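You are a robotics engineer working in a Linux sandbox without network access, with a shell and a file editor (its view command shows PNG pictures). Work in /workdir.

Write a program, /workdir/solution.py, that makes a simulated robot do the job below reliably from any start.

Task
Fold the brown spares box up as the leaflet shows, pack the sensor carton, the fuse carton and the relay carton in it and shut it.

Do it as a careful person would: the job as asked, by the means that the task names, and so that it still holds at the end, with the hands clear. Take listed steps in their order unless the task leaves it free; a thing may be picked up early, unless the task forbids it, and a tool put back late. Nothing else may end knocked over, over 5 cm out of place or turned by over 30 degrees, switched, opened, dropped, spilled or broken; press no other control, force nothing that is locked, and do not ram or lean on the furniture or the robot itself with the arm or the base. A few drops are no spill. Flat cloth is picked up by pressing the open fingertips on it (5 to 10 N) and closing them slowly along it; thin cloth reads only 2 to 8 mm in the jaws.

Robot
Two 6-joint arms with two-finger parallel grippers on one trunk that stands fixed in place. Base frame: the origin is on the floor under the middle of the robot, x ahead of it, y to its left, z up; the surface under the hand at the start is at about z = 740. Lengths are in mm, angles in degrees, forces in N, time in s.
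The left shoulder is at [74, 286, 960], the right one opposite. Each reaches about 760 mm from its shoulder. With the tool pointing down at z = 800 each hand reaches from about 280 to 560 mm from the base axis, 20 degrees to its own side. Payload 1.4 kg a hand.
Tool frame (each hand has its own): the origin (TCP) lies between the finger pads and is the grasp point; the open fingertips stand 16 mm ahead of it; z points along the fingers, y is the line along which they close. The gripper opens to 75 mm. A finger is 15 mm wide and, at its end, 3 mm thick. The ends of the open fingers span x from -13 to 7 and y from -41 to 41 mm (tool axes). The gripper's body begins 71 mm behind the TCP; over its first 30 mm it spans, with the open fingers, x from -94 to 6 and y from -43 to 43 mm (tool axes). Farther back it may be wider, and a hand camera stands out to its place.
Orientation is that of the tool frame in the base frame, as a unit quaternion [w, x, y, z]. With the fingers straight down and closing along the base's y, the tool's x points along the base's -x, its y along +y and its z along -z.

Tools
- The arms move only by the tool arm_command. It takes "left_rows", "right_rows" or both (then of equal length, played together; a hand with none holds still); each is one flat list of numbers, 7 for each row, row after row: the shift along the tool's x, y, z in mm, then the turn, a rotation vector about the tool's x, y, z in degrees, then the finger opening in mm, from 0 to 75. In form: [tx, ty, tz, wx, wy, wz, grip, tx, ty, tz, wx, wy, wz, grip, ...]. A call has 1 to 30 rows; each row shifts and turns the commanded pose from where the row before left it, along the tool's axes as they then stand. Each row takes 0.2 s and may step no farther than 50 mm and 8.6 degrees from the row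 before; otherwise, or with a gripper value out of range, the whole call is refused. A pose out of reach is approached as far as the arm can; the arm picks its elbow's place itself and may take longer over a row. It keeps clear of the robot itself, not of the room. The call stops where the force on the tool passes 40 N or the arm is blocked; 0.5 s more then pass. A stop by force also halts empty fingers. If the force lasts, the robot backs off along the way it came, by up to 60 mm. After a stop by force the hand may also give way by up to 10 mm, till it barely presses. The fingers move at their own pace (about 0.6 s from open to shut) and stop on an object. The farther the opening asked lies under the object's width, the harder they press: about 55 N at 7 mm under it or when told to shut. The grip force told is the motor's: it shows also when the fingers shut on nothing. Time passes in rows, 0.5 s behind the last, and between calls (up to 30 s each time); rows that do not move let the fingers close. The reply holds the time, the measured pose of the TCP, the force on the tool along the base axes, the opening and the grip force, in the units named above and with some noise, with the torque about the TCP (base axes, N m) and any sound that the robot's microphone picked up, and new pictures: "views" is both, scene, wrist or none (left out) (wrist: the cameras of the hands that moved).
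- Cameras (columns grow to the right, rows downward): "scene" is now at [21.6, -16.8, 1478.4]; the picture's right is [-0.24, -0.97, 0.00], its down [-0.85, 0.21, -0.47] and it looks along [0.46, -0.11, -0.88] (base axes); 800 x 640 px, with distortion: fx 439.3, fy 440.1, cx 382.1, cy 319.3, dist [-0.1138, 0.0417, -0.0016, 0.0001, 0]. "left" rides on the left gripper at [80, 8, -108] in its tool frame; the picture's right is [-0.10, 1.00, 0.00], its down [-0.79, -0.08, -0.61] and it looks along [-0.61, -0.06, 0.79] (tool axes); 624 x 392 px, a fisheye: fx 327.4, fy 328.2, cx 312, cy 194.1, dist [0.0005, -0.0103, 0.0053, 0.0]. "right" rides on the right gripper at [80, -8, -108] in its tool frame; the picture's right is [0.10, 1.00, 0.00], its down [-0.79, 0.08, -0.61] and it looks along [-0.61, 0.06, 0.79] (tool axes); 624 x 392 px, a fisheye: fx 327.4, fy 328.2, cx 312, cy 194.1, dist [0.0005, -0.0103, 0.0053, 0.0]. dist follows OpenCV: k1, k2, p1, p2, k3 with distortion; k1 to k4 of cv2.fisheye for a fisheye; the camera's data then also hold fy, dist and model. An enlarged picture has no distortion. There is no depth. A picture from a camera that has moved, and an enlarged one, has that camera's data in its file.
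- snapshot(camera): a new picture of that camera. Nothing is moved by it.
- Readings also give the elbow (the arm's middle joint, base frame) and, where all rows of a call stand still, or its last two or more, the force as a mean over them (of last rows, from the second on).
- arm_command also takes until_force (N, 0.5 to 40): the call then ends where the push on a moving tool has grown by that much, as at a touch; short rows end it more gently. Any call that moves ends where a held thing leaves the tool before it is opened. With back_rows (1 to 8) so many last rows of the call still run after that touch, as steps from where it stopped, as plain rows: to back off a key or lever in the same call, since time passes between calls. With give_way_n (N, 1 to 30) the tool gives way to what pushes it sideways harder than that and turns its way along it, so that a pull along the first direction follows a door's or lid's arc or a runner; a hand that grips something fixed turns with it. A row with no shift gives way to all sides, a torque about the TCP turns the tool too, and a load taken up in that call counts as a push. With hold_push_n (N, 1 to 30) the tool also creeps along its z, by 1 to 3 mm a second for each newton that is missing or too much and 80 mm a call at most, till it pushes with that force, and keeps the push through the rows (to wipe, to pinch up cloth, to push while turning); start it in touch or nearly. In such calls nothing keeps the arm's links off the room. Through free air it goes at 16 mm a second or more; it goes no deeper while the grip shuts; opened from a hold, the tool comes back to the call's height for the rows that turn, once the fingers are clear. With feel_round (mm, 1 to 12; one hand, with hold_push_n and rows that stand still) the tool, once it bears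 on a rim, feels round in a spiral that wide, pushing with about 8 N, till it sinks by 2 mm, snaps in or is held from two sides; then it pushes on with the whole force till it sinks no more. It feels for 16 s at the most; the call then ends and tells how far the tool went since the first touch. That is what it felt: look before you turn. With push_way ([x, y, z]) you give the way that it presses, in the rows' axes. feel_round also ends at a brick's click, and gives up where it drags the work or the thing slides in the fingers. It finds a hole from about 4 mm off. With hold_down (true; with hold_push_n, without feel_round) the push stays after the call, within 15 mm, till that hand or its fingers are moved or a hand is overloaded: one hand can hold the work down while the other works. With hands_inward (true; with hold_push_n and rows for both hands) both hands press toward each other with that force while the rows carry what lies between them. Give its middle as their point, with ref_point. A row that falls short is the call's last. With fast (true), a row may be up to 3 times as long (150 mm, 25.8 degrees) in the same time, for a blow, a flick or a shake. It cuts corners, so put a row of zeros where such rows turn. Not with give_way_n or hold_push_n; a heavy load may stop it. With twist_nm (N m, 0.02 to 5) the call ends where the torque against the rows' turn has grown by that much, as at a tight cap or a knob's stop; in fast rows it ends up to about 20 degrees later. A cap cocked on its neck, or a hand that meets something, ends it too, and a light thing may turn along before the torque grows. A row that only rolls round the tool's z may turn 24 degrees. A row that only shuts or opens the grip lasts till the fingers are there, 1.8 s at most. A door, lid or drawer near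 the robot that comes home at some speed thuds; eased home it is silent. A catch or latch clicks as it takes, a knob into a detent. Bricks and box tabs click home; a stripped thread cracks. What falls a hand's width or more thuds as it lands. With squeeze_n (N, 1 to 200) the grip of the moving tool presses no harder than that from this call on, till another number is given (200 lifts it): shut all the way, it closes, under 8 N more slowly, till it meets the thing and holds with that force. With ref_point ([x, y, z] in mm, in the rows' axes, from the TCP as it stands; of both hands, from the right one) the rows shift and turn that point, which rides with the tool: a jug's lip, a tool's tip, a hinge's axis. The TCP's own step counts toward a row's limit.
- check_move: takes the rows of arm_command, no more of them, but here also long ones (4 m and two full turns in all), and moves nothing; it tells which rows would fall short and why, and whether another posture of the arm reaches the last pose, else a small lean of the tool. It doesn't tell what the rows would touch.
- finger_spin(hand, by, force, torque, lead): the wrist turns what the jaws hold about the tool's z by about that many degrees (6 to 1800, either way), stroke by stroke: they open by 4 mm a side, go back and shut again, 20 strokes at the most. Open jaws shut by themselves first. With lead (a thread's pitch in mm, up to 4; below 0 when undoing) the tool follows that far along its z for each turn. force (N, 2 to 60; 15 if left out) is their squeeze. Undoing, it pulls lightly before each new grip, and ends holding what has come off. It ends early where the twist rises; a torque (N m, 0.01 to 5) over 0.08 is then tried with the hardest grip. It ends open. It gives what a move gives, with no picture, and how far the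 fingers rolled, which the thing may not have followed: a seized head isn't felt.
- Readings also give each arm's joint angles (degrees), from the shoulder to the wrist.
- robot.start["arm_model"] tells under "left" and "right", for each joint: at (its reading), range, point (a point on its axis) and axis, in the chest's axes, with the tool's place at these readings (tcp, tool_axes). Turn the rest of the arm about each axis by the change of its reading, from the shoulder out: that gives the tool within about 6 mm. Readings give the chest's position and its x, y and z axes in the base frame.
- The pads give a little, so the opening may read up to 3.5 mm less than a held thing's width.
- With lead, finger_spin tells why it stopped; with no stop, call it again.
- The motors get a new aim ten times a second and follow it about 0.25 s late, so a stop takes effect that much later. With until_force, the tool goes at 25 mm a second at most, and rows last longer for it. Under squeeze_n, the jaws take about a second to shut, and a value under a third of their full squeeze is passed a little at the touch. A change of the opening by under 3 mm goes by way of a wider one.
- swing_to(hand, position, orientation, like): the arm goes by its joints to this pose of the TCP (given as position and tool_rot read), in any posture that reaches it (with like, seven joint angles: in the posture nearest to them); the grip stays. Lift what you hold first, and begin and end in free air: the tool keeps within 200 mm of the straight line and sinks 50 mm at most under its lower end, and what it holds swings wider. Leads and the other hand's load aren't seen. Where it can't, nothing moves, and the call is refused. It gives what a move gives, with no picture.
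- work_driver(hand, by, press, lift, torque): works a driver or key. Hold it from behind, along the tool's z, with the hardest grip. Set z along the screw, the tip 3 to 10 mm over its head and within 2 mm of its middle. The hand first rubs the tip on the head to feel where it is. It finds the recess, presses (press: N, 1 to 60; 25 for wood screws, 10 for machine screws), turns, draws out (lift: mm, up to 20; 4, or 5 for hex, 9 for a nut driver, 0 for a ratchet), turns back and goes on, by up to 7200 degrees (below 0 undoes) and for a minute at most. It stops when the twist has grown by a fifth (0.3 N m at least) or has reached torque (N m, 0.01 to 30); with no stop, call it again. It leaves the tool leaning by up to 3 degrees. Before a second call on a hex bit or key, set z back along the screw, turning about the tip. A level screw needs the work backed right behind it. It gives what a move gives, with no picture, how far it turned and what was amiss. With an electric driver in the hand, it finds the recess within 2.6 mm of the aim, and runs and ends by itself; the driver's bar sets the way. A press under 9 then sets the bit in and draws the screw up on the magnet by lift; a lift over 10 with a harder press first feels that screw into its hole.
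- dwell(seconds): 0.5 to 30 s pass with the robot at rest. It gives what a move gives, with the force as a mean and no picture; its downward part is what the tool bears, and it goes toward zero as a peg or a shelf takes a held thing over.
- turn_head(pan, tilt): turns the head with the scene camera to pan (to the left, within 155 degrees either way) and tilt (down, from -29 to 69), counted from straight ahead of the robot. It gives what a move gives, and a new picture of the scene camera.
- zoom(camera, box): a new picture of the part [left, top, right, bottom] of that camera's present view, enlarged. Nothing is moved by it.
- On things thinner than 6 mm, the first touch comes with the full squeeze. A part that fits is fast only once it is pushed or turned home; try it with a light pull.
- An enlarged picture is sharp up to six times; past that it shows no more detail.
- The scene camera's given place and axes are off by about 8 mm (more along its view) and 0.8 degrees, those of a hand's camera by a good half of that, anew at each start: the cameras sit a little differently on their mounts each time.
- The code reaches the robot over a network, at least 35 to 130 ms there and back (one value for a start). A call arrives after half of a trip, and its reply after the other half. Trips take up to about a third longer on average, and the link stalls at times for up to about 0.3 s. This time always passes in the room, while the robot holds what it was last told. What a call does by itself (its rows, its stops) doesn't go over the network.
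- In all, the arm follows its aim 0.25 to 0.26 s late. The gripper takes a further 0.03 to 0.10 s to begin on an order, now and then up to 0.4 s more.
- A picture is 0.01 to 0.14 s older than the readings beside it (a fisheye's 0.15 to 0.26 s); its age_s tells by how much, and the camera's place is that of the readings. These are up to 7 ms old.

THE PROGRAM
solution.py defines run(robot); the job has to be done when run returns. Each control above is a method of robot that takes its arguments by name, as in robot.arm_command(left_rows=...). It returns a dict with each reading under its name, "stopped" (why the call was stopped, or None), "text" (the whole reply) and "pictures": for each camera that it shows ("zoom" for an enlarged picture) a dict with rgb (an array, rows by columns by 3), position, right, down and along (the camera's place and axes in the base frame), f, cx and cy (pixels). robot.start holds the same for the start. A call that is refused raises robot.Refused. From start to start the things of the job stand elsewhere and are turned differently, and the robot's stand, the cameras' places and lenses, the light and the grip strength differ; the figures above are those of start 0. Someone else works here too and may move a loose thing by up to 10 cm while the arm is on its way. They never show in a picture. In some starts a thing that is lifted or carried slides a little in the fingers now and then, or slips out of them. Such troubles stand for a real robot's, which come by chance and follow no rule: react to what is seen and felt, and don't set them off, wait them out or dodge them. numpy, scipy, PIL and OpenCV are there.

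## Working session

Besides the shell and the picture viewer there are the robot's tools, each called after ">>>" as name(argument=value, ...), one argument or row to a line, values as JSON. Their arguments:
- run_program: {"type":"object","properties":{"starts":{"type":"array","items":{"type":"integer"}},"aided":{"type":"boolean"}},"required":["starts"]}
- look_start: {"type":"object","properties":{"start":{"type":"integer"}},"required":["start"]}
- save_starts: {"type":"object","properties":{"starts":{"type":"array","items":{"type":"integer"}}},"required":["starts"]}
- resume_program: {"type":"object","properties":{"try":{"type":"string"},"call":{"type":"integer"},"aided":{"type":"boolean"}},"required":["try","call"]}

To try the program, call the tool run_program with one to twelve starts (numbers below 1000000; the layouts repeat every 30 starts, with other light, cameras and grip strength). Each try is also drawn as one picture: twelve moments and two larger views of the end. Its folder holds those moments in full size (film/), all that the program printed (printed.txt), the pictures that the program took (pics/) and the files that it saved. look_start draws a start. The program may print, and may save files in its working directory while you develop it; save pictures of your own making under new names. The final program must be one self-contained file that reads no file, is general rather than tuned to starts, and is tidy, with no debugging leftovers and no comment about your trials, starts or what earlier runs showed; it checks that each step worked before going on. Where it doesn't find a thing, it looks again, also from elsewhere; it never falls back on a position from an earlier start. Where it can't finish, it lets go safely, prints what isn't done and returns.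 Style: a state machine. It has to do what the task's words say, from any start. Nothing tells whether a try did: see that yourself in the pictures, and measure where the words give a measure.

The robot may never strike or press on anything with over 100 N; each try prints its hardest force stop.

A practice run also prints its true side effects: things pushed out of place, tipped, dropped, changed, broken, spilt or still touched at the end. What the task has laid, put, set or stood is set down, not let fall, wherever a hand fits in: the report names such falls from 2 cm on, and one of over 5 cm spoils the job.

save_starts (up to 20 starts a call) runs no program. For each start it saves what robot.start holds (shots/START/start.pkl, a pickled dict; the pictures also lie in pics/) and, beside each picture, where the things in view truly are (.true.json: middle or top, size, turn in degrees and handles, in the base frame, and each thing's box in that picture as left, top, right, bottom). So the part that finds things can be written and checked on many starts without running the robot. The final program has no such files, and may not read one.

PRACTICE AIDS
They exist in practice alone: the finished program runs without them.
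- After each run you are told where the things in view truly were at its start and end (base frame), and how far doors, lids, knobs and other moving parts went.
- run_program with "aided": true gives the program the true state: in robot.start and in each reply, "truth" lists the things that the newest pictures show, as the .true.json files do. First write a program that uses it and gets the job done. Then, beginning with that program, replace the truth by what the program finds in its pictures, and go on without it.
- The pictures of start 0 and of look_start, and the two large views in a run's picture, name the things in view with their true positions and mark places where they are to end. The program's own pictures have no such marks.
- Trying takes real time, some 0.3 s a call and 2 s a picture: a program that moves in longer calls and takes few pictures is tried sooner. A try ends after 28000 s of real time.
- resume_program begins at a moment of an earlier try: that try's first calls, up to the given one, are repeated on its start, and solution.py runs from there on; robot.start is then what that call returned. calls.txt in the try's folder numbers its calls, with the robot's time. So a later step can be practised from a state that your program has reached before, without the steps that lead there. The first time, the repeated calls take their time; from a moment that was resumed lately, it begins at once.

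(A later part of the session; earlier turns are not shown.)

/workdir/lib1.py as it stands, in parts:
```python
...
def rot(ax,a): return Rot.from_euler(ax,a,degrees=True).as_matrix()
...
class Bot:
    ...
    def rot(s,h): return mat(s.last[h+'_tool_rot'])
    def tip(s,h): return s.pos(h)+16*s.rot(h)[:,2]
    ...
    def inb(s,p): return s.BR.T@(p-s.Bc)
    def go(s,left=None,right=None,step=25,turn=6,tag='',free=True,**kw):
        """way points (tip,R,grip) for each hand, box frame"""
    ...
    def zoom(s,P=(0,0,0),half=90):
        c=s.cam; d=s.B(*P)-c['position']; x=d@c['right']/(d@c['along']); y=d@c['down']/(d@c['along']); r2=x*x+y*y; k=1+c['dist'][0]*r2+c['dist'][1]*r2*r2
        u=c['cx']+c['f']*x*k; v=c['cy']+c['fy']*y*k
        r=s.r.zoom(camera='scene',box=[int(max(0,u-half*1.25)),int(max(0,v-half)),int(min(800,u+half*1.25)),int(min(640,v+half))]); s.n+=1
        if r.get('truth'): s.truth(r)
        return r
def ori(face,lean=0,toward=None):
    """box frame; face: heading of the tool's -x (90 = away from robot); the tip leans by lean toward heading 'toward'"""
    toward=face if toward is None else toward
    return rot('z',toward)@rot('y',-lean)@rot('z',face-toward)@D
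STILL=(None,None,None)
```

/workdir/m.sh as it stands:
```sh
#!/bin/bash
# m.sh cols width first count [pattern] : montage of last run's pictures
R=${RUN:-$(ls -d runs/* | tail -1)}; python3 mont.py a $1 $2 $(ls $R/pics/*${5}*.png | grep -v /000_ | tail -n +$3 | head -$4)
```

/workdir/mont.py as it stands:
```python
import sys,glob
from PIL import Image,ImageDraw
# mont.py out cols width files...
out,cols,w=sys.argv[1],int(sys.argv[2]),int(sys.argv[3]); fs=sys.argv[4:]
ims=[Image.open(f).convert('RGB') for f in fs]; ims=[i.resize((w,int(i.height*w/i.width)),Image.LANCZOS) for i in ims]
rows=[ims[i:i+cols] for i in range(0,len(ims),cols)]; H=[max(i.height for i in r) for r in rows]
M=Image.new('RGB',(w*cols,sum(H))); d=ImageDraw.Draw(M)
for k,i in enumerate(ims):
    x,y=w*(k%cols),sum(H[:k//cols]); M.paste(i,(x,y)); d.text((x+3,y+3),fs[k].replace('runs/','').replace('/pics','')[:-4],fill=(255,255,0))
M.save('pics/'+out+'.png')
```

View /workdir/pics/a.png

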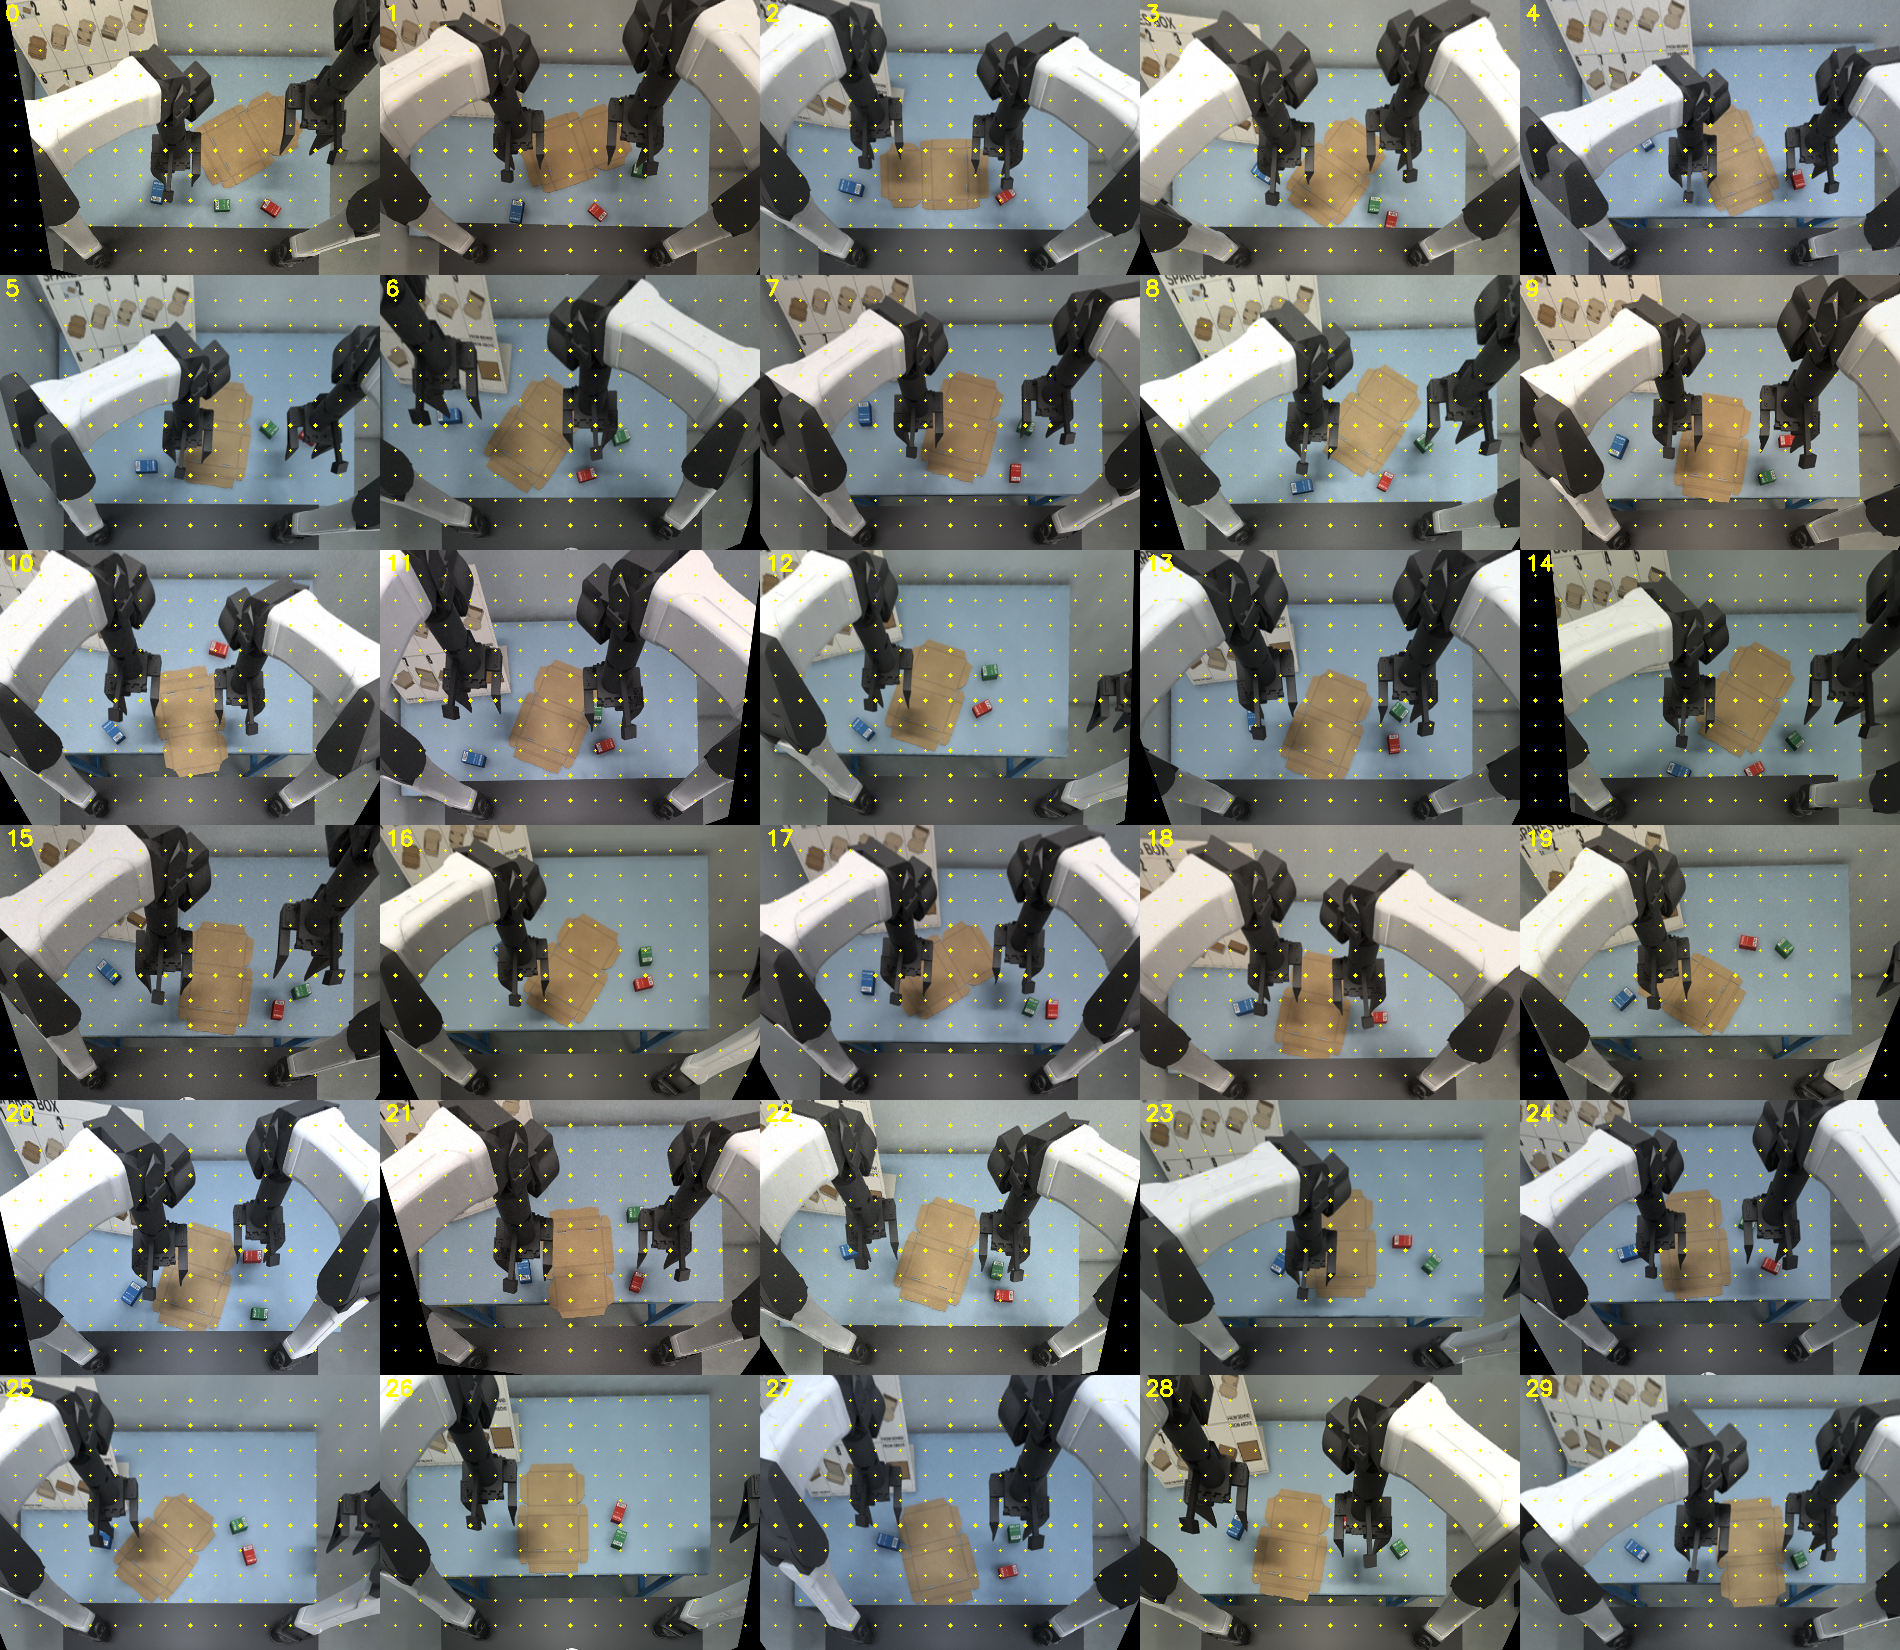

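```bash
cd /workdir; cat > e3.py <<'E'
def run(robot):
    b=Bot(robot); out=[]
    tr=b.truth
    b.go(left=([-60,0,40],ori(45,20),0),right=([155,10,40],ori(90,20,180),0),tag=None)
    b.go(left=[([-60,0,2],None,0),([-60,0,2],None,0,[3,0,-25])],tag=None,step=10)
    for face,lean,g,push in [(90,-6,30,13),(90,15,30,14),(90,55,20,16),(180,30,0,16),(180,-5,0,14)]:
        print('==',face,lean,g,push)
        R=ori(face,lean,180); o=R[:,1]*g/2+(face==180)*np.array([6,0,6*np.sin(np.radians(lean))])
        b.go(right=[(o+[150,20,30],R,g),(o+[150,20,-2],R,g),(o+[131,20,-2],R,g),STILL,(o+[135,20,-2],R,g,[-push/2,0,-1]),(o+[135,20,-2],R,g,[-push,0,-2])],tag='in',step=7)
        P=b.inb(b.tip('right'))
        def w(a):
            c,s=np.cos(np.radians(a)),np.sin(np.radians(a))
            return (P+[38*(c-1),0,38*s-8],R,g,[-push*c,0,-push*s])
        for a in range(0,70,5):
            r=b.go(right=w(a),tag=None,step=4,views='wrist')
            d=b.inb(b.tip('right'))-P; A=[t['now'] for t in r['truth'] if t['name'].endswith('right side')]
            print(a,A,d,b.BR.T@r['right_force'])
            if d[0]<-10 and A and A[0]<15: break
        b.go(right=(o+[155,20,30],R,g),tag=None,step=10)
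        b.zoom()
        if b.ang['RS']>5: break
E
cat lib1.py e3.py > solution.py
```

```text
(no output)
```

>>> run_program(
  starts=[9],
  aided=true,
)

```text
start 9: the program ran to its end; ended at 67 s after 50 calls; force stops 0; side effects: spares box is still touched; picture: runs/013_start9/film.png
truly, at the start (base frame, mm): brown spares box middle [382.0, -9.0, 741.0], turned -100.0 degrees; sensor carton middle [440.0, 360.0, 752.0], turned -113.0 degrees; brown spares box inside top [383.0, -9.0, 743.0], turned -100.0 degrees; fuse carton middle [457.0, -315.0, 750.0], turned -175.0 degrees; relay carton middle [311.0, -227.0, 753.0], turned 16.0 degrees; brown spares box left front ear middle [312.0, 126.0, 741.0], turned to 0.0 degrees (shut 90.0, open 0.0); brown spares box front wall middle [292.0, 7.0, 741.0], turned to -0.0 degrees (shut 90.0, open 0.0); brown spares box left side middle [403.0, 110.0, 741.0], turned to 0.0 degrees (shut 90.0, open 0.0); brown spares box wall top middle [270.0, 11.0, 741.0], turned to -0.0 degrees (shut 90.0, open 0.0); brown spares box inner wall middle [249.0, 15.0, 741.0], turned to -0.0 degrees (shut 90.0, open 0.0); brown spares box left back ear middle [491.0, 94.0, 741.0], turned to 0.0 degrees (shut 90.0, open 0.0); brown spares box back wall middle [471.0, -24.0, 741.0], turned to -0.0 degrees (shut 90.0, open 0.0); brown spares box right front ear middle [271.0, -111.0, 741.0], turned to 0.0 degrees (shut 90.0, open 0.0); brown spares box right side middle [361.0, -127.0, 741.0], turned to 0.0 degrees (shut 90.0, open 0.0); brown spares box right back ear middle [449.0, -143.0, 741.0], turned to 0.0 degrees (shut 90.0, open 0.0); brown spares box left lid wing middle [577.0, 70.0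, 741.0], turned to 0.0 degrees (shut 90.0, open 0.0)
truly, at the end (base frame, mm): brown spares box middle [382.0, -8.0, 741.0], turned -100.0 degrees; sensor carton middle [440.0, 360.0, 752.0], turned -113.0 degrees; brown spares box inside top [384.0, -9.0, 743.0], turned -100.0 degrees; fuse carton middle [457.0, -315.0, 750.0], turned -175.0 degrees; relay carton middle [311.0, -227.0, 753.0], turned 16.0 degrees; brown spares box left side middle [403.0, 111.0, 741.0], turned to 0.1 degrees (shut 90.0, open 0.0); brown spares box right side middle [361.0, -127.0, 742.0], turned to 0.0 degrees (shut 90.0, open 0.0); brown spares box right back ear middle [450.0, -142.0, 742.0], turned to 0.2 degrees (shut 90.0, open 0.0); brown spares box left front ear middle [313.0, 126.0, 742.0], turned to 0.0 degrees (shut 90.0, open 0.0); brown spares box left back ear middle [492.0, 95.0, 742.0], turned to 0.1 degrees (shut 90.0, open 0.0); brown spares box front wall middle [293.0, 8.0, 742.0], turned to 0.0 degrees (shut 90.0, open 0.0); brown spares box back wall middle [471.0, -24.0, 741.0], turned to 0.1 degrees (shut 90.0, open 0.0); brown spares box right front ear middle [271.0, -111.0, 742.0], turned to 0.0 degrees (shut 90.0, open 0.0); brown spares box wall top middle [271.0, 12.0, 742.0], turned to -0.0 degrees (shut 90.0, open 0.0); brown spares box inner wall middle [249.0, 15.0, 742.0], turned to -0.0 degrees (shut 90.0, open 0.0); brown spares box right lid wing middle [539.0, -149.0, 742.0], turned to -0.0 degrees (shut 90.0, open 0.0)
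truly, parts that move: brown spares box left front ear turns from 90 (shut) to 0 (open) degrees: 0 at the start, 0 to 0 on the way, 0 at the end; brown spares box front wall turns from 90 (shut) to 0 (open) degrees: -0 at the start, -0 to -0 on the way, 0 at the end; brown spares box left side turns from 90 (shut) to 0 (open) degrees: 0 at the start, 0 to 0.1 on the way, 0.1 at the end; brown spares box wall top turns from 90 (shut) to 0 (open) degrees: -0 at the start, -0 to -0 on the way, -0 at the end; brown spares box inner wall turns from 90 (shut) to 0 (open) degrees: -0 at the start, -0 to -0 on the way, -0 at the end; brown spares box left back ear turns from 90 (shut) to 0 (open) degrees: 0 at the start, 0 to 0.1 on the way, 0.1 at the end; brown spares box back wall turns from 90 (shut) to 0 (open) degrees: -0 at the start, -0 to 0.1 on the way, 0.1 at the end; brown spares box right front ear turns from 90 (shut) to 0 (open) degrees: 0 at the start, 0 to 0 on the way, 0 at the end
       box [382.0, -9.0, 741.0] -100.0 tilt 0
== 90 -6 30 13
3 in     t8.8 r tip [100.2  22.4   4.8] err [-19.9   2.4   8.4] F [-1.5  2.1 -1.8] g 29.6
0 [0.0] [-55.3   9.6   8.5] [ 5.1 -4.4  0.4]
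       box [382.0, -9.0, 741.0] -100.0 tilt 0
== 90 15 30 14
7 in     t16.1 r tip [122.1  18.4   4.3] err [ 1.6 -1.6  2.4] F [ 7.6  3.9 -0.4] g 30.3
0 [-0.0] [-0.3 -0.2 -0.3] [9.  2.1 6.6]
5 [-0.0] [-0.3 -0.1  0. ] [6.8 4.2 0.8]
10 [-0.0] [-0.4  0.1  0.2] [ 7.9  1.8 -1.6]
15 [-0.0] [-0.6  0.3 -0. ] [ 9.9  0.7 -2.3]
20 [-0.0] [-0.6  0.3 -0.2] [ 8.5  1.5 -0.9]
25 [-0.0] [-0.5  0.2 -0.2] [ 8.4  1.5 -1.9]
30 [0.6] [-0.3  0.1  0.1] [ 7.8  1.  -3.7]
35 [1.4] [-0.2  0.   0.9] [ 7.7  1.1 -3.3]
40 [1.6] [-0.1 -0.1  0.8] [ 7.6  1.8 -3.9]
45 [1.8] [-0.1 -0.2  1. ] [ 6.8  1.2 -4.2]
50 [1.5] [  0.4 -10.6   1.8] [ 6.1 -0.1 -2.4]
55 [0.6] [-21.5  -9.3   9.2] [ 0.3 -0.1 -2.1]
       box [382.0, -9.0, 741.0] -100.0 tilt 0
== 90 55 20 16
22 in     t32.4 r tip [129.5  21.8   9.4] err [0.2 1.8 3.2] F [11.5  1.2  4.5] g 19.9
0 [0.5] [-0.4  0.9 -0.1] [14.3 -6.1  8.6]
5 [0.5] [-0.4  0.8  0.2] [11.7 -1.   1.9]
10 [0.5] [-0.4  0.6  0.3] [12.4  4.  -0.5]
15 [0.5] [-0.6  0.4  0.4] [12.4  3.6  0.4]
20 [0.5] [-0.6  0.3  0.2] [11.8  2.6 -0.2]
25 [0.4] [-0.6  0.2 -0. ] [11.6  5.2  0.7]
30 [0.4] [-0.6  0.2 -0.2] [11.7  4.7  1.3]
35 [0.4] [-0.6  0.  -0.3] [11.1  4.7  0.7]
40 [0.4] [-0.7 -0.  -0.4] [10.   4.3  0.2]
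45 [0.3] [-0.7 -0.  -0.6] [10.   5.2  1.5]
50 [0.3] [-0.8  0.1 -0.6] [11.   3.3  2.1]
55 [0.3] [-0.9  0.  -0.8] [10.7  5.   1.7]
60 [0.3] [-0.8 -0.1 -1. ] [10.9  4.8  3.1]
65 [0.2] [-1.1 -0.1 -1.2] [12.5  2.4  4.3]
       box [382.0, -8.0, 741.0] -100.0 tilt 0
== 180 30 0 16
39 in     t52.4 r tip [107.4  15.8  12.5] err [-33.6  -4.2  11.5] F [ 0.5 -0.3 -3.3] g 0.0
0 [0.0] [-53.4  10.   21.5] [ 3.1 -2.9  1.3]
       box [382.0, -8.0, 741.0] -100.0 tilt 0
== 180 -5 0 14
43 in     t61.0 r tip [144.2  18.8   0.9] err [ 3.2 -1.2  3.4] F [ 7.6  2.8 -1.7] g 0.0
0 [-0.0] [-0.  -0.1 -0.2] [4.9 4.4 3. ]
5 [0.0] [-0.1 -0.   0.1] [ 4.6  4.3 -1.8]
10 [0.0] [-0.6  0.1  1.1] [ 8.   1.  -3.9]
15 [0.7] [-0.8 -0.2  1.5] [ 7.   3.2 -2.9]
20 [0.0] [-47.8   4.5   7.5] [ 0.2  0.2 -1.8]
       box [382.0, -8.0, 741.0] -100.0 tilt 0
```

```bash
cd /workdir; cat > e3.py <<'E'
def run(robot):
    b=Bot(robot); out=[]
    b.go(left=([-60,0,40],ori(45,20),0),right=([155,10,40],ori(90,20,180),0),tag=None)
    b.go(left=[([-60,0,2],None,0),([-60,0,2],None,0,[5,0,-27])],tag=None,step=10)
    for face,lean,g,push in [(90,55,20,26),(90,25,30,26),(90,55,0,26)]:
        print('==',face,lean,g,push)
        R=ori(face,lean,180); o=R[:,1]*g/2
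        b.go(right=[(o+[150,20,30],R,g),(o+[150,20,-2],R,g),(o+[131,20,-2],R,g),STILL]+[(o+[135,20,-2],R,g,[-push*k/8,0,-2]) for k in range(1,9)],tag='in',step=7)
        P=b.inb(b.tip('right')); a=0; T=1; d=0*P
        for i in range(14):
            c,s=np.cos(np.radians(a)),np.sin(np.radians(a))
            r=b.go(right=(P+d+[-2*s,-d[1],2*c],R,g,[-push*c-T*s,0,-push*s+T*c]),tag=None,step=4,views='wrist')
            d=b.inb(b.tip('right'))-P; A=[t['now'] for t in r['truth'] if t['name'].endswith('right side')]
            F=b.BR.T@r['right_force']
            print(T,A,d,F,rot('y',A[0])@F)
            if d[0]<-10 and A and A[0]<15: break
            if A[0]<a+2: T+=1
            a=A[0]
        b.go(right=(o+[155,20,30],R,g),tag=None,step=10)
        b.zoom()
        if b.ang['RS']>5: break
E
cat lib1.py e3.py > solution.py
```

```text
(no output)
```

>>> run_program(
  starts=[9],
  aided=true,
)

```text
start 9: the program ran to its end; ended at 46 s after 34 calls; force stops 0; side effects: spares box is still touched; picture: runs/014_start9/film.png
truly, at the start (base frame, mm): brown spares box middle [382.0, -9.0, 741.0], turned -100.0 degrees; sensor carton middle [440.0, 360.0, 752.0], turned -113.0 degrees; brown spares box inside top [383.0, -9.0, 743.0], turned -100.0 degrees; fuse carton middle [457.0, -315.0, 750.0], turned -175.0 degrees; relay carton middle [311.0, -227.0, 753.0], turned 16.0 degrees; brown spares box left front ear middle [312.0, 126.0, 741.0], turned to 0.0 degrees (shut 90.0, open 0.0); brown spares box front wall middle [292.0, 7.0, 741.0], turned to -0.0 degrees (shut 90.0, open 0.0); brown spares box left side middle [403.0, 110.0, 741.0], turned to 0.0 degrees (shut 90.0, open 0.0); brown spares box wall top middle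 [270.0, 11.0, 741.0], turned to -0.0 degrees (shut 90.0, open 0.0); brown spares box inner wall middle [249.0, 15.0, 741.0], turned to -0.0 degrees (shut 90.0, open 0.0); brown spares box left back ear middle [491.0, 94.0, 741.0], turned to 0.0 degrees (shut 90.0, open 0.0); brown spares box back wall middle [471.0, -24.0, 741.0], turned to -0.0 degrees (shut 90.0, open 0.0); brown spares box right front ear middle [271.0, -111.0, 741.0], turned to 0.0 degrees (shut 90.0, open 0.0); brown spares box right side middle [361.0, -127.0, 741.0], turned to 0.0 degrees (shut 90.0, open 0.0); brown spares box right back ear middle [449.0, -143.0, 741.0], turned to 0.0 degrees (shut 90.0, open 0.0); brown spares box left lid wing middle [577.0, 70.0, 741.0], turned to 0.0 degrees (shut 90.0, open 0.0)
truly, at the end (base frame, mm): brown spares box middle [391.0, 8.0, 741.0], turned -96.0 degrees; sensor carton middle [440.0, 360.0, 752.0], turned -113.0 degrees; brown spares box inside top [392.0, 8.0, 743.0], turned -96.0 degrees; fuse carton middle [457.0, -315.0, 750.0], turned -175.0 degrees; relay carton middle [311.0, -227.0, 753.0], turned 16.0 degrees; brown spares box left side middle [404.0, 128.0, 741.0], turned to 0.2 degrees (shut 90.0, open 0.0); brown spares box right side middle [378.0, -112.0, 742.0], turned to 0.0 degrees (shut 90.0, open 0.0); brown spares box left front ear middle [313.0, 138.0, 742.0], turned to 0.0 degrees (shut 90.0, open 0.0); brown spares box left back ear middle [493.0, 118.0, 742.0], turned to 0.1 degrees (shut 90.0, open 0.0); brown spares box front wall middle [301.0, 18.0, 742.0], turned to 0.0 degrees (shut 90.0, open 0.0); brown spares box right back ear middle [467.0, -121.0, 742.0], turned to 0.1 degrees (shut 90.0, open 0.0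); brown spares box right front ear middle [286.0, -101.0, 742.0], turned to -0.0 degrees (shut 90.0, open 0.0); brown spares box back wall middle [481.0, -2.0, 741.0], turned to 0.1 degrees (shut 90.0, open 0.0); brown spares box wall top middle [278.0, 21.0, 742.0], turned to -0.0 degrees (shut 90.0, open 0.0); brown spares box inner wall middle [257.0, 23.0, 742.0], turned to -0.0 degrees (shut 90.0, open 0.0); brown spares box left lid wing middle [581.0, 99.0, 742.0], turned to 0.0 degrees (shut 90.0, open 0.0)
truly, parts that move: brown spares box left front ear turns from 90 (shut) to 0 (open) degrees: 0 at the start, 0 to 0 on the way, 0 at the end; brown spares box front wall turns from 90 (shut) to 0 (open) degrees: -0 at the start, -0 to -0 on the way, 0 at the end; brown spares box left side turns from 90 (shut) to 0 (open) degrees: 0 at the start, 0 to 0.2 on the way, 0.2 at the end; brown spares box wall top turns from 90 (shut) to 0 (open) degrees: -0 at the start, -0 to -0 on the way, -0 at the end; brown spares box inner wall turns from 90 (shut) to 0 (open) degrees: -0 at the start, -0 to -0 on the way, -0 at the end; brown spares box left back ear turns from 90 (shut) to 0 (open) degrees: 0 at the start, 0 to 0.1 on the way, 0.1 at the end; brown spares box back wall turns from 90 (shut) to 0 (open) degrees: -0 at the start, -0 to 0.1 on the way, 0.1 at the end; brown spares box right front ear turns from 90 (shut) to 0 (open) degrees: 0 at the start, 0 to 0 on the way, -0 at the end
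       box [382.0, -9.0, 741.0] -100.0 tilt 0
== 90 55 20 26
3 in     t10.1 r tip [128.   21.6  10.1] err [-1.2  1.6  3.9] F [19.  -1.6  5.4] g 20.5
1 [3.7] [-4.8  3.8  3. ] [17.   0.2 -4.2] [16.7  0.2 -5.3]
1 [0.6] [-6.4  5.3  0.9] [17.9  5.6 -3.2] [17.9  5.6 -3.4]
2 [0.4] [-7.7  6.1  0.5] [18.8  1.2  0.9] [18.8  1.2  0.8]
3 [0.7] [-9.   7.   0.6] [18.4  0.2  0.4] [18.4  0.2  0.2]
4 [1.4] [-10.2   8.    1.2] [19.2  1.6 -0.1] [19.2  1.6 -0.6]
       box [386.0, -1.0, 741.0] -98.0 tilt 0
== 90 25 30 26
11 in     t21.4 r tip [111.9  20.5   7.8] err [-9.5  0.5  3.4] F [14.1  3.4 -0.1] g 30.7
1 [2.3] [-1.9 -4.5  3.1] [16.6 -0.3 -3.3] [16.5 -0.3 -4. ]
1 [4.4] [-2.2 -4.4  4.6] [16.9 -1.  -3.6] [16.6 -1.  -4.9]
1 [4.8] [-2.3 -4.5  4.8] [17.5  0.5 -2.3] [17.2  0.5 -3.8]
2 [6.1] [-2.6 -4.4  5.6] [16.9 -0.2 -3.6] [16.4 -0.2 -5.4]
3 [8.7] [-2.9 -4.6  7.1] [16.7 -0.2 -3.5] [16.  -0.2 -6. ]
3 [8.9] [-3.  -4.5  7.3] [17.  -0.1 -3.9] [16.2 -0.1 -6.5]
4 [10.4] [-3.3 -4.4  8.3] [16.3  0.4 -3.4] [15.4  0.4 -6.3]
5 [11.3] [-3.6 -4.3  9.1] [16.4  0.4 -4.1] [15.3  0.4 -7.2]
6 [14.0] [-4.4 -4.  10.6] [17.3 -0.1 -5.4] [15.5 -0.1 -9.4]
6 [14.6] [-4.7 -4.1 10.9] [16.8  2.  -3.9] [15.3  2.  -8. ]
7 [0.1] [-76.6   3.1  55.1] [ 0.3 -1.1 -0.8] [ 0.3 -1.1 -0.8]
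       box [387.0, 0.0, 741.0] -98.0 tilt 0
== 90 55 0 26
25 in     t37.6 r tip [125.8  16.2   1.4] err [-9.2 -3.8  3.4] F [13.3 -2.5  3.1] g 0.0
1 [0.8] [-2.7  1.6  0.8] [18.6  4.8 -2.6] [18.6  4.8 -2.9]
2 [0.8] [-4.4  2.4  0.8] [19.6  4.8 -3.4] [19.5  4.8 -3.7]
3 [1.0] [-5.6  3.1  0.9] [19.9  4.3 -3.3] [19.8  4.3 -3.6]
4 [2.6] [-6.8  3.8  2.2] [20.1  4.6 -3.8] [19.9  4.6 -4.7]
5 [8.2] [-9.2  5.1  5.8] [19.   3.8 -3.6] [18.3  3.8 -6.3]
5 [8.7] [-10.    5.1   6.2] [19.2  3.3 -3.6] [18.5  3.3 -6.5]
6 [9.8] [-10.7   5.4   6.8] [19.9  3.1 -3.5] [19.   3.1 -6.8]
       box [391.0, 8.0, 741.0] -96.0 tilt 0
```

```bash
cd /workdir
cat > e3.py <<'E'
def run(robot):
    b=Bot(robot); out=[]
    R=ori(180,20,90)
    b.go(left=([-40,-20,40],ori(45,25),0),right=([117,-130,40],R,0),tag=None)
    b.go(left=[([-40,-20,2],None,0),([-40,-20,2],None,0,[0,0,-10])],tag=None,step=10)
    b.go(left=[([-40,-20,20],None,70),([60,10,20],ori(0,30),70),([60,10,2],None,70),([60,10,2],None,70,[0,0,-25])],tag='hold',step=15)
    push=7
    b.go(right=[([117,-130,-2],R,0),([117,-112,-2],R,0),STILL,([117,-114,-2],R,0,[0,push,-1])],tag='in',step=7,views='wrist')
    P=b.inb(b.tip('right'))
    def w(a):
        c,s=np.cos(np.radians(a)),np.sin(np.radians(a))
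        return (P+[0,48*(1-c),48*s],R,0,[0,push*c+s,-push*s+c])
    for a in (15,30,45,60):
        b.go(right=[w(a-10),w(a-5),w(a)],tag='arc',step=5,views='wrist')
    b.go(right=([117,-130,40],R,0),tag=None,step=20,views='wrist')
    robot.dwell(seconds=5);b.zoom()
    if b.ang['RFE']<10: return
    R=ori(180,10,90)
    for y,z in ((-70,20),(-50,20),(-35,12)):
        b.go(right=[([117,-125,10],R,0),([117,-120,1],R,0),([117,-100,2],R,0),([117,-80,20],R,0),([117,-70,24],R,0),([117,y,z],R,0)],tag='fold',step=10,views='wrist')
        b.go(right=[([117,-70,24],R,0),([117,-125,20],R,0)],tag=None,step=20,views='wrist')
        robot.dwell(seconds=3);b.go(right=STILL,tag=None,views='wrist')
        robot.dwell(seconds=20);b.go(right=STILL,tag=None,views='wrist')
E
cat lib1.py e3.py > solution.py
```

```text
(no output)
```

>>> run_program(
  starts=[23],
  aided=true,
)

```text
start 23: the program ran to its end; ended at 22 s after 11 calls; force stops 0; side effects: spares box is still touched; picture: runs/015_start23/film.png
truly, at the start (base frame, mm): brown spares box middle [462.0, -41.0, 741.0], turned -90.0 degrees; sensor carton middle [438.0, 192.0, 752.0], turned -120.0 degrees; brown spares box inside top [463.0, -41.0, 743.0], turned -90.0 degrees; fuse carton middle [521.0, -279.0, 750.0], turned 178.0 degrees; relay carton middle [432.0, -390.0, 753.0], turned 48.0 degrees; brown spares box left front ear middle [370.0, 79.0, 741.0], turned to 0.0 degrees (shut 90.0, open 0.0); brown spares box inner wall middle [327.0, -42.0, 741.0], turned to 0.0 degrees (shut 90.0, open 0.0); brown spares box wall top middle [349.0, -42.0, 741.0], turned to -0.0 degrees (shut 90.0, open 0.0); brown spares box front wall middle [371.0, -41.0, 741.0], turned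 to -0.0 degrees (shut 90.0, open 0.0); brown spares box left side middle [461.0, 80.0, 741.0], turned to 0.0 degrees (shut 90.0, open 0.0); brown spares box right front ear middle [370.0, -162.0, 741.0], turned to 0.0 degrees (shut 90.0, open 0.0); brown spares box left back ear middle [551.0, 79.0, 741.0], turned to 0.0 degrees (shut 90.0, open 0.0); brown spares box right side middle [462.0, -162.0, 741.0], turned to 0.0 degrees (shut 90.0, open 0.0); brown spares box back wall middle [552.0, -41.0, 741.0], turned to -0.0 degrees (shut 90.0, open 0.0); brown spares box right back ear middle [552.0, -161.0, 741.0], turned to 0.0 degrees (shut 90.0, open 0.0); brown spares box left lid wing middle [640.0, 70.0, 741.0], turned to 0.0 degrees (shut 90.0, open 0.0)
truly, at the end (base frame, mm): brown spares box middle [455.0, -49.0, 741.0], turned -89.0 degrees; sensor carton middle [438.0, 192.0, 752.0], turned -120.0 degrees; brown spares box inside top [457.0, -49.0, 743.0], turned -89.0 degrees; fuse carton middle [521.0, -279.0, 750.0], turned 178.0 degrees; relay carton middle [432.0, -390.0, 753.0], turned 48.0 degrees; brown spares box right front ear middle [366.0, -172.0, 742.0], turned to 0.0 degrees (shut 90.0, open 0.0); brown spares box back wall middle [546.0, -47.0, 741.0], turned to 0.0 degrees (shut 90.0, open 0.0); brown spares box right side middle [458.0, -170.0, 742.0], turned to 0.1 degrees (shut 90.0, open 0.0); brown spares box right back ear middle [548.0, -167.0, 742.0], turned to 0.1 degrees (shut 90.0, open 0.0); brown spares box inner wall middle [320.0, -53.0, 742.0], turned to -0.0 degrees (shut 90.0, open 0.0); brown spares box front wall middle [364.0, -51.0, 742.0], turned to 0.1 degrees (shut 90.0, open 0.0); brown spares box wall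 top middle [342.0, -52.0, 742.0], turned to -0.0 degrees (shut 90.0, open 0.0); brown spares box lid middle [631.0, -45.0, 742.0], turned to 0.0 degrees (shut 90.0, open 0.0); brown spares box left side middle [452.0, 72.0, 742.0], turned to 0.1 degrees (shut 90.0, open 0.0); brown spares box left back ear middle [542.0, 73.0, 742.0], turned to 0.1 degrees (shut 90.0, open 0.0); brown spares box right lid wing middle [636.0, -156.0, 742.0], turned to -0.0 degrees (shut 90.0, open 0.0)
truly, parts that move: brown spares box left front ear turns from 90 (shut) to 0 (open) degrees: 0 at the start, 0 to 0 on the way, 0 at the end; brown spares box inner wall turns from 90 (shut) to 0 (open) degrees: 0 at the start, 0 to 0 on the way, -0 at the end; brown spares box wall top turns from 90 (shut) to 0 (open) degrees: -0 at the start, -0 to -0 on the way, -0 at the end; brown spares box front wall turns from 90 (shut) to 0 (open) degrees: -0 at the start, -0 to 0.1 on the way, 0.1 at the end; brown spares box left side turns from 90 (shut) to 0 (open) degrees: 0 at the start, 0 to 0.1 on the way, 0.1 at the end; brown spares box right front ear turns from 90 (shut) to 0 (open) degrees: 0 at the start, 0 to 0 on the way, 0 at the end; brown spares box left back ear turns from 90 (shut) to 0 (open) degrees: 0 at the start, 0 to 0.1 on the way, 0.1 at the end; brown spares box right side turns from 90 (shut) to 0 (open) degrees: 0 at the start, 0 to 0.1 on the way, 0.1 at the end
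       box [462.0, -41.0, 741.0] -90.0 tilt 0
3 hold   t9.8 l tip [61.2  6.3  4.5] err [ 1.2 -3.7  2.5] F [-2.7 -0.8 27.3] g 69.9
   ! stopped in row 1 (left hand): the arm was blocked (hand on something outside); the commanded pose is now the measured one
4 in     t10.6 r tip [ 114.9 -124.6   40.9] err [0. 0. 0.] F [ 0.6 -0.  -0.6] g 0.0
       box [455.0, -49.0, 741.0] -89.0 tilt 0
5 arc    t11.8 r tip [ 103.5 -102.7   63.6] err [-11.4  20.3  10.2] F [-0.2 -1.  -3.6] g 0.0
       box [455.0, -49.0, 741.0] -89.0 tilt 0
6 arc    t13.0 r tip [ 108.7 -101.7   71.6] err [-6.2 16.5  6.6] F [-0.2 -1.  -3.2] g 0.0
       box [455.0, -49.0, 741.0] -89.0 tilt 0
7 arc    t14.2 r tip [110.1 -99.   79. ] err [-4.8 11.5  4.1] F [ 0.1 -2.2 -2.3] g 0.0
       box [455.0, -49.0, 741.0] -89.0 tilt 0
8 arc    t15.4 r tip [115.  -97.   79.9] err [ 0.1  3.6 -2.6] F [ 1.4 -4.  -0.5] g 0.0
       box [455.0, -49.0, 741.0] -89.0 tilt 0
       box [455.0, -49.0, 741.0] -89.0 tilt 0
```

```bash
cd /workdir; ./m.sh 4 400 1 16 right
```

```text
(no output)
```

View /workdir/pics/a.png

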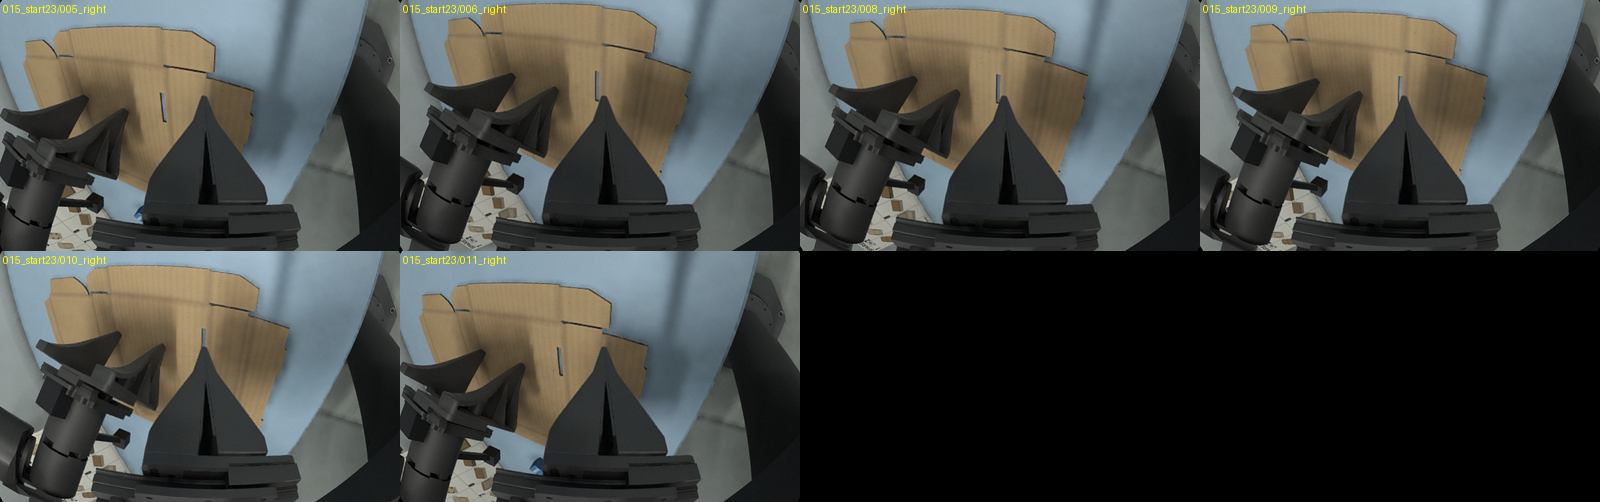

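```bash
cd /workdir; python3 - <<'E'
s=open('/workdir/e3.py').read()
i=s.index("    b.go(left=([-40"); j=s.index("    push=7")
s=s[:i]+"""    b.go(left=([30,20,40],ori(0,30),70),right=([117,-130,40],R,0),tag=None)
    b.go(left=[([30,20,2],None,70),([30,20,2],None,70,[0,0,-16])],tag='hold',step=15)
"""+s[j:]
open('/workdir/e3.py','w').write(s)
E
cat lib1.py e3.py > solution.py
```

```text
(no output)
```

>>> run_program(
  starts=[23],
  aided=true,
)

```text
start 23: the program ran to its end; ended at 21 s after 10 calls; force stops 0; side effects: spares box is still touched; picture: runs/016_start23/film.png
truly, at the start (base frame, mm): brown spares box middle [462.0, -41.0, 741.0], turned -90.0 degrees; sensor carton middle [438.0, 192.0, 752.0], turned -120.0 degrees; brown spares box inside top [463.0, -41.0, 743.0], turned -90.0 degrees; fuse carton middle [521.0, -279.0, 750.0], turned 178.0 degrees; relay carton middle [432.0, -390.0, 753.0], turned 48.0 degrees; brown spares box left front ear middle [370.0, 79.0, 741.0], turned to 0.0 degrees (shut 90.0, open 0.0); brown spares box inner wall middle [327.0, -42.0, 741.0], turned to 0.0 degrees (shut 90.0, open 0.0); brown spares box wall top middle [349.0, -42.0, 741.0], turned to -0.0 degrees (shut 90.0, open 0.0); brown spares box front wall middle [371.0, -41.0, 741.0], turned to -0.0 degrees (shut 90.0, open 0.0); brown spares box left side middle [461.0, 80.0, 741.0], turned to 0.0 degrees (shut 90.0, open 0.0); brown spares box right front ear middle [370.0, -162.0, 741.0], turned to 0.0 degrees (shut 90.0, open 0.0); brown spares box left back ear middle [551.0, 79.0, 741.0], turned to 0.0 degrees (shut 90.0, open 0.0); brown spares box right side middle [462.0, -162.0, 741.0], turned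 to 0.0 degrees (shut 90.0, open 0.0); brown spares box back wall middle [552.0, -41.0, 741.0], turned to -0.0 degrees (shut 90.0, open 0.0); brown spares box right back ear middle [552.0, -161.0, 741.0], turned to 0.0 degrees (shut 90.0, open 0.0); brown spares box left lid wing middle [640.0, 70.0, 741.0], turned to 0.0 degrees (shut 90.0, open 0.0)
truly, at the end (base frame, mm): brown spares box middle [462.0, -42.0, 741.0], turned -90.0 degrees; sensor carton middle [438.0, 192.0, 752.0], turned -120.0 degrees; brown spares box inside top [464.0, -42.0, 743.0], turned -90.0 degrees; fuse carton middle [521.0, -279.0, 750.0], turned 178.0 degrees; relay carton middle [432.0, -390.0, 753.0], turned 48.0 degrees; brown spares box back wall middle [553.0, -42.0, 741.0], turned to 0.1 degrees (shut 90.0, open 0.0); brown spares box right front ear middle [371.0, -162.0, 742.0], turned to -0.0 degrees (shut 90.0, open 0.0); brown spares box right side middle [463.0, -162.0, 741.0], turned to 0.1 degrees (shut 90.0, open 0.0); brown spares box front wall middle [372.0, -42.0, 742.0], turned to 0.0 degrees (shut 90.0, open 0.0); brown spares box inner wall middle [327.0, -42.0, 742.0], turned to -0.0 degrees (shut 90.0, open 0.0); brown spares box right back ear middle [553.0, -162.0, 741.0], turned to 0.1 degrees (shut 90.0, open 0.0); brown spares box wall top middle [349.0, -42.0, 742.0], turned to -0.0 degrees (shut 90.0, open 0.0); brown spares box left side middle [462.0, 79.0, 742.0], turned to 0.1 degrees (shut 90.0, open 0.0); brown spares box left back ear middle [552.0, 79.0, 741.0], turned to 0.1 degrees (shut 90.0, open 0.0); brown spares box lid middle [639.0, -41.0, 742.0], turned to -0.1 degrees (shut 90.0, open 0.0); brown spares box left front ear middle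 [370.0, 78.0, 742.0], turned to -0.0 degrees (shut 90.0, open 0.0)
truly, parts that move: brown spares box left front ear turns from 90 (shut) to 0 (open) degrees: 0 at the start, 0 to 0 on the way, -0 at the end; brown spares box inner wall turns from 90 (shut) to 0 (open) degrees: 0 at the start, 0 to 0 on the way, -0 at the end; brown spares box wall top turns from 90 (shut) to 0 (open) degrees: -0 at the start, -0 to -0 on the way, -0 at the end; brown spares box front wall turns from 90 (shut) to 0 (open) degrees: -0 at the start, -0 to -0 on the way, 0 at the end; brown spares box left side turns from 90 (shut) to 0 (open) degrees: 0 at the start, 0 to 0.1 on the way, 0.1 at the end; brown spares box right front ear turns from 90 (shut) to 0 (open) degrees: 0 at the start, 0 to 0 on the way, -0 at the end; brown spares box left back ear turns from 90 (shut) to 0 (open) degrees: 0 at the start, 0 to 0.1 on the way, 0.1 at the end; brown spares box right side turns from 90 (shut) to 0 (open) degrees: 0 at the start, 0 to 0.1 on the way, 0.1 at the end
       box [462.0, -41.0, 741.0] -90.0 tilt 0
2 hold   t6.3 l tip [30.1 17.3  7.4] err [ 0.1 -2.7  5.4] F [-3.5 -6.6 20.2] g 70.5
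3 in     t9.1 r tip [ 121.5 -129.8   -1.1] err [  4.5 -15.8   0.9] F [-1.4 -7.6  6.1] g 0.0
       box [462.0, -42.0, 741.0] -90.0 tilt 0
4 arc    t10.9 r tip [ 113.9 -101.8   25.3] err [-7.6 26.4 13.9] F [ 0.3 -1.3 -3.3] g 0.0
       box [462.0, -42.0, 741.0] -90.0 tilt 0
5 arc    t12.2 r tip [ 113.9 -102.9   32.9] err [-7.7 20.5 10. ] F [-0.3 -0.6 -2.4] g 0.0
       box [462.0, -42.0, 741.0] -90.0 tilt 0
6 arc    t13.4 r tip [ 117.3 -102.4   37. ] err [-4.3 13.3  4.2] F [ 0.2 -0.6 -4. ] g 0.0
       box [462.0, -42.0, 741.0] -90.0 tilt 0
7 arc    t14.7 r tip [120.8 -99.3  40.5] err [-0.7  6.5  0. ] F [ 2.1 -2.8 -2.5] g 0.0
       box [462.0, -42.0, 741.0] -90.0 tilt 0
       box [462.0, -42.0, 741.0] -90.0 tilt 0
```

```bash
cd /workdir; ./m.sh 4 400 1 16 right
```

```text
(no output)
```

View /workdir/pics/a.png

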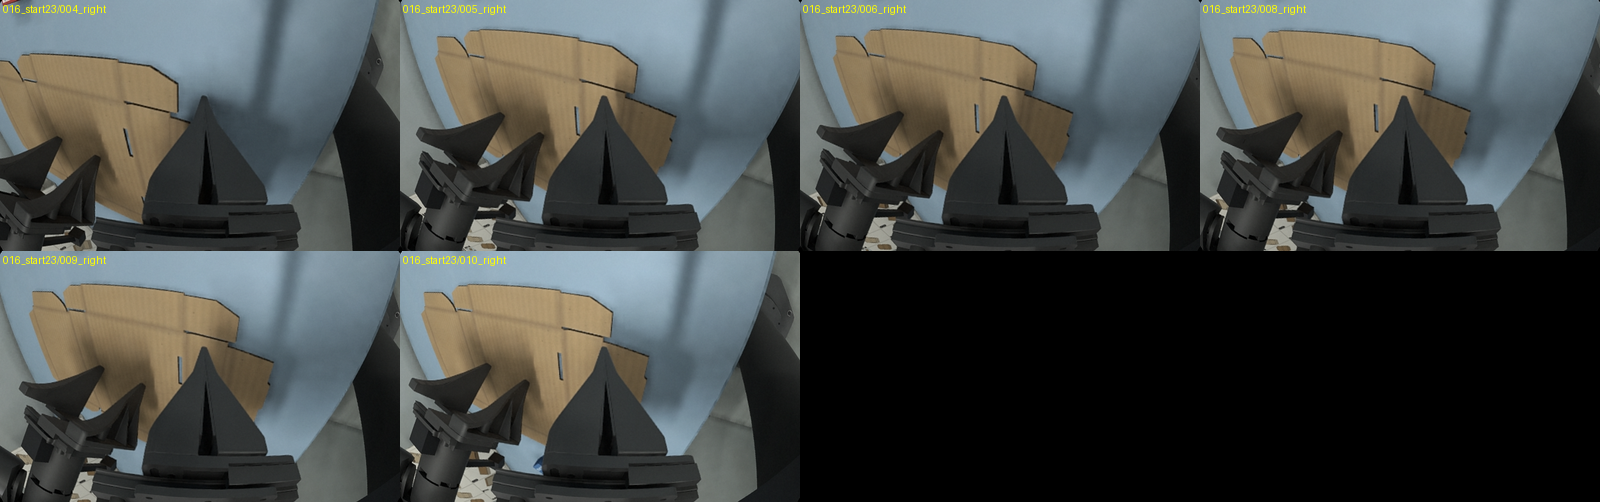

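```bash
cd /workdir; python3 - <<'E'
s=open('/workdir/e3.py').read()
s=s.replace("[([117,-130,-2],R,0),([117,-112,-2],R,0),STILL,([117,-114,-2],R,0,[0,push,-1])]","[([117,-123,15],R,0),([117,-122,-1],R,0),([117,-112,0],R,0),STILL,([117,-114,0],R,0,[0,push/2,0]),([117,-114,0],R,0,[0,push,0])]")
s=s.replace("(15,30,45,60)","(10,20,30,40,50,60)").replace("w(a-10),","")
open('/workdir/e3.py','w').write(s)
E
cat lib1.py e3.py > solution.py
```

```text
(no output)
```

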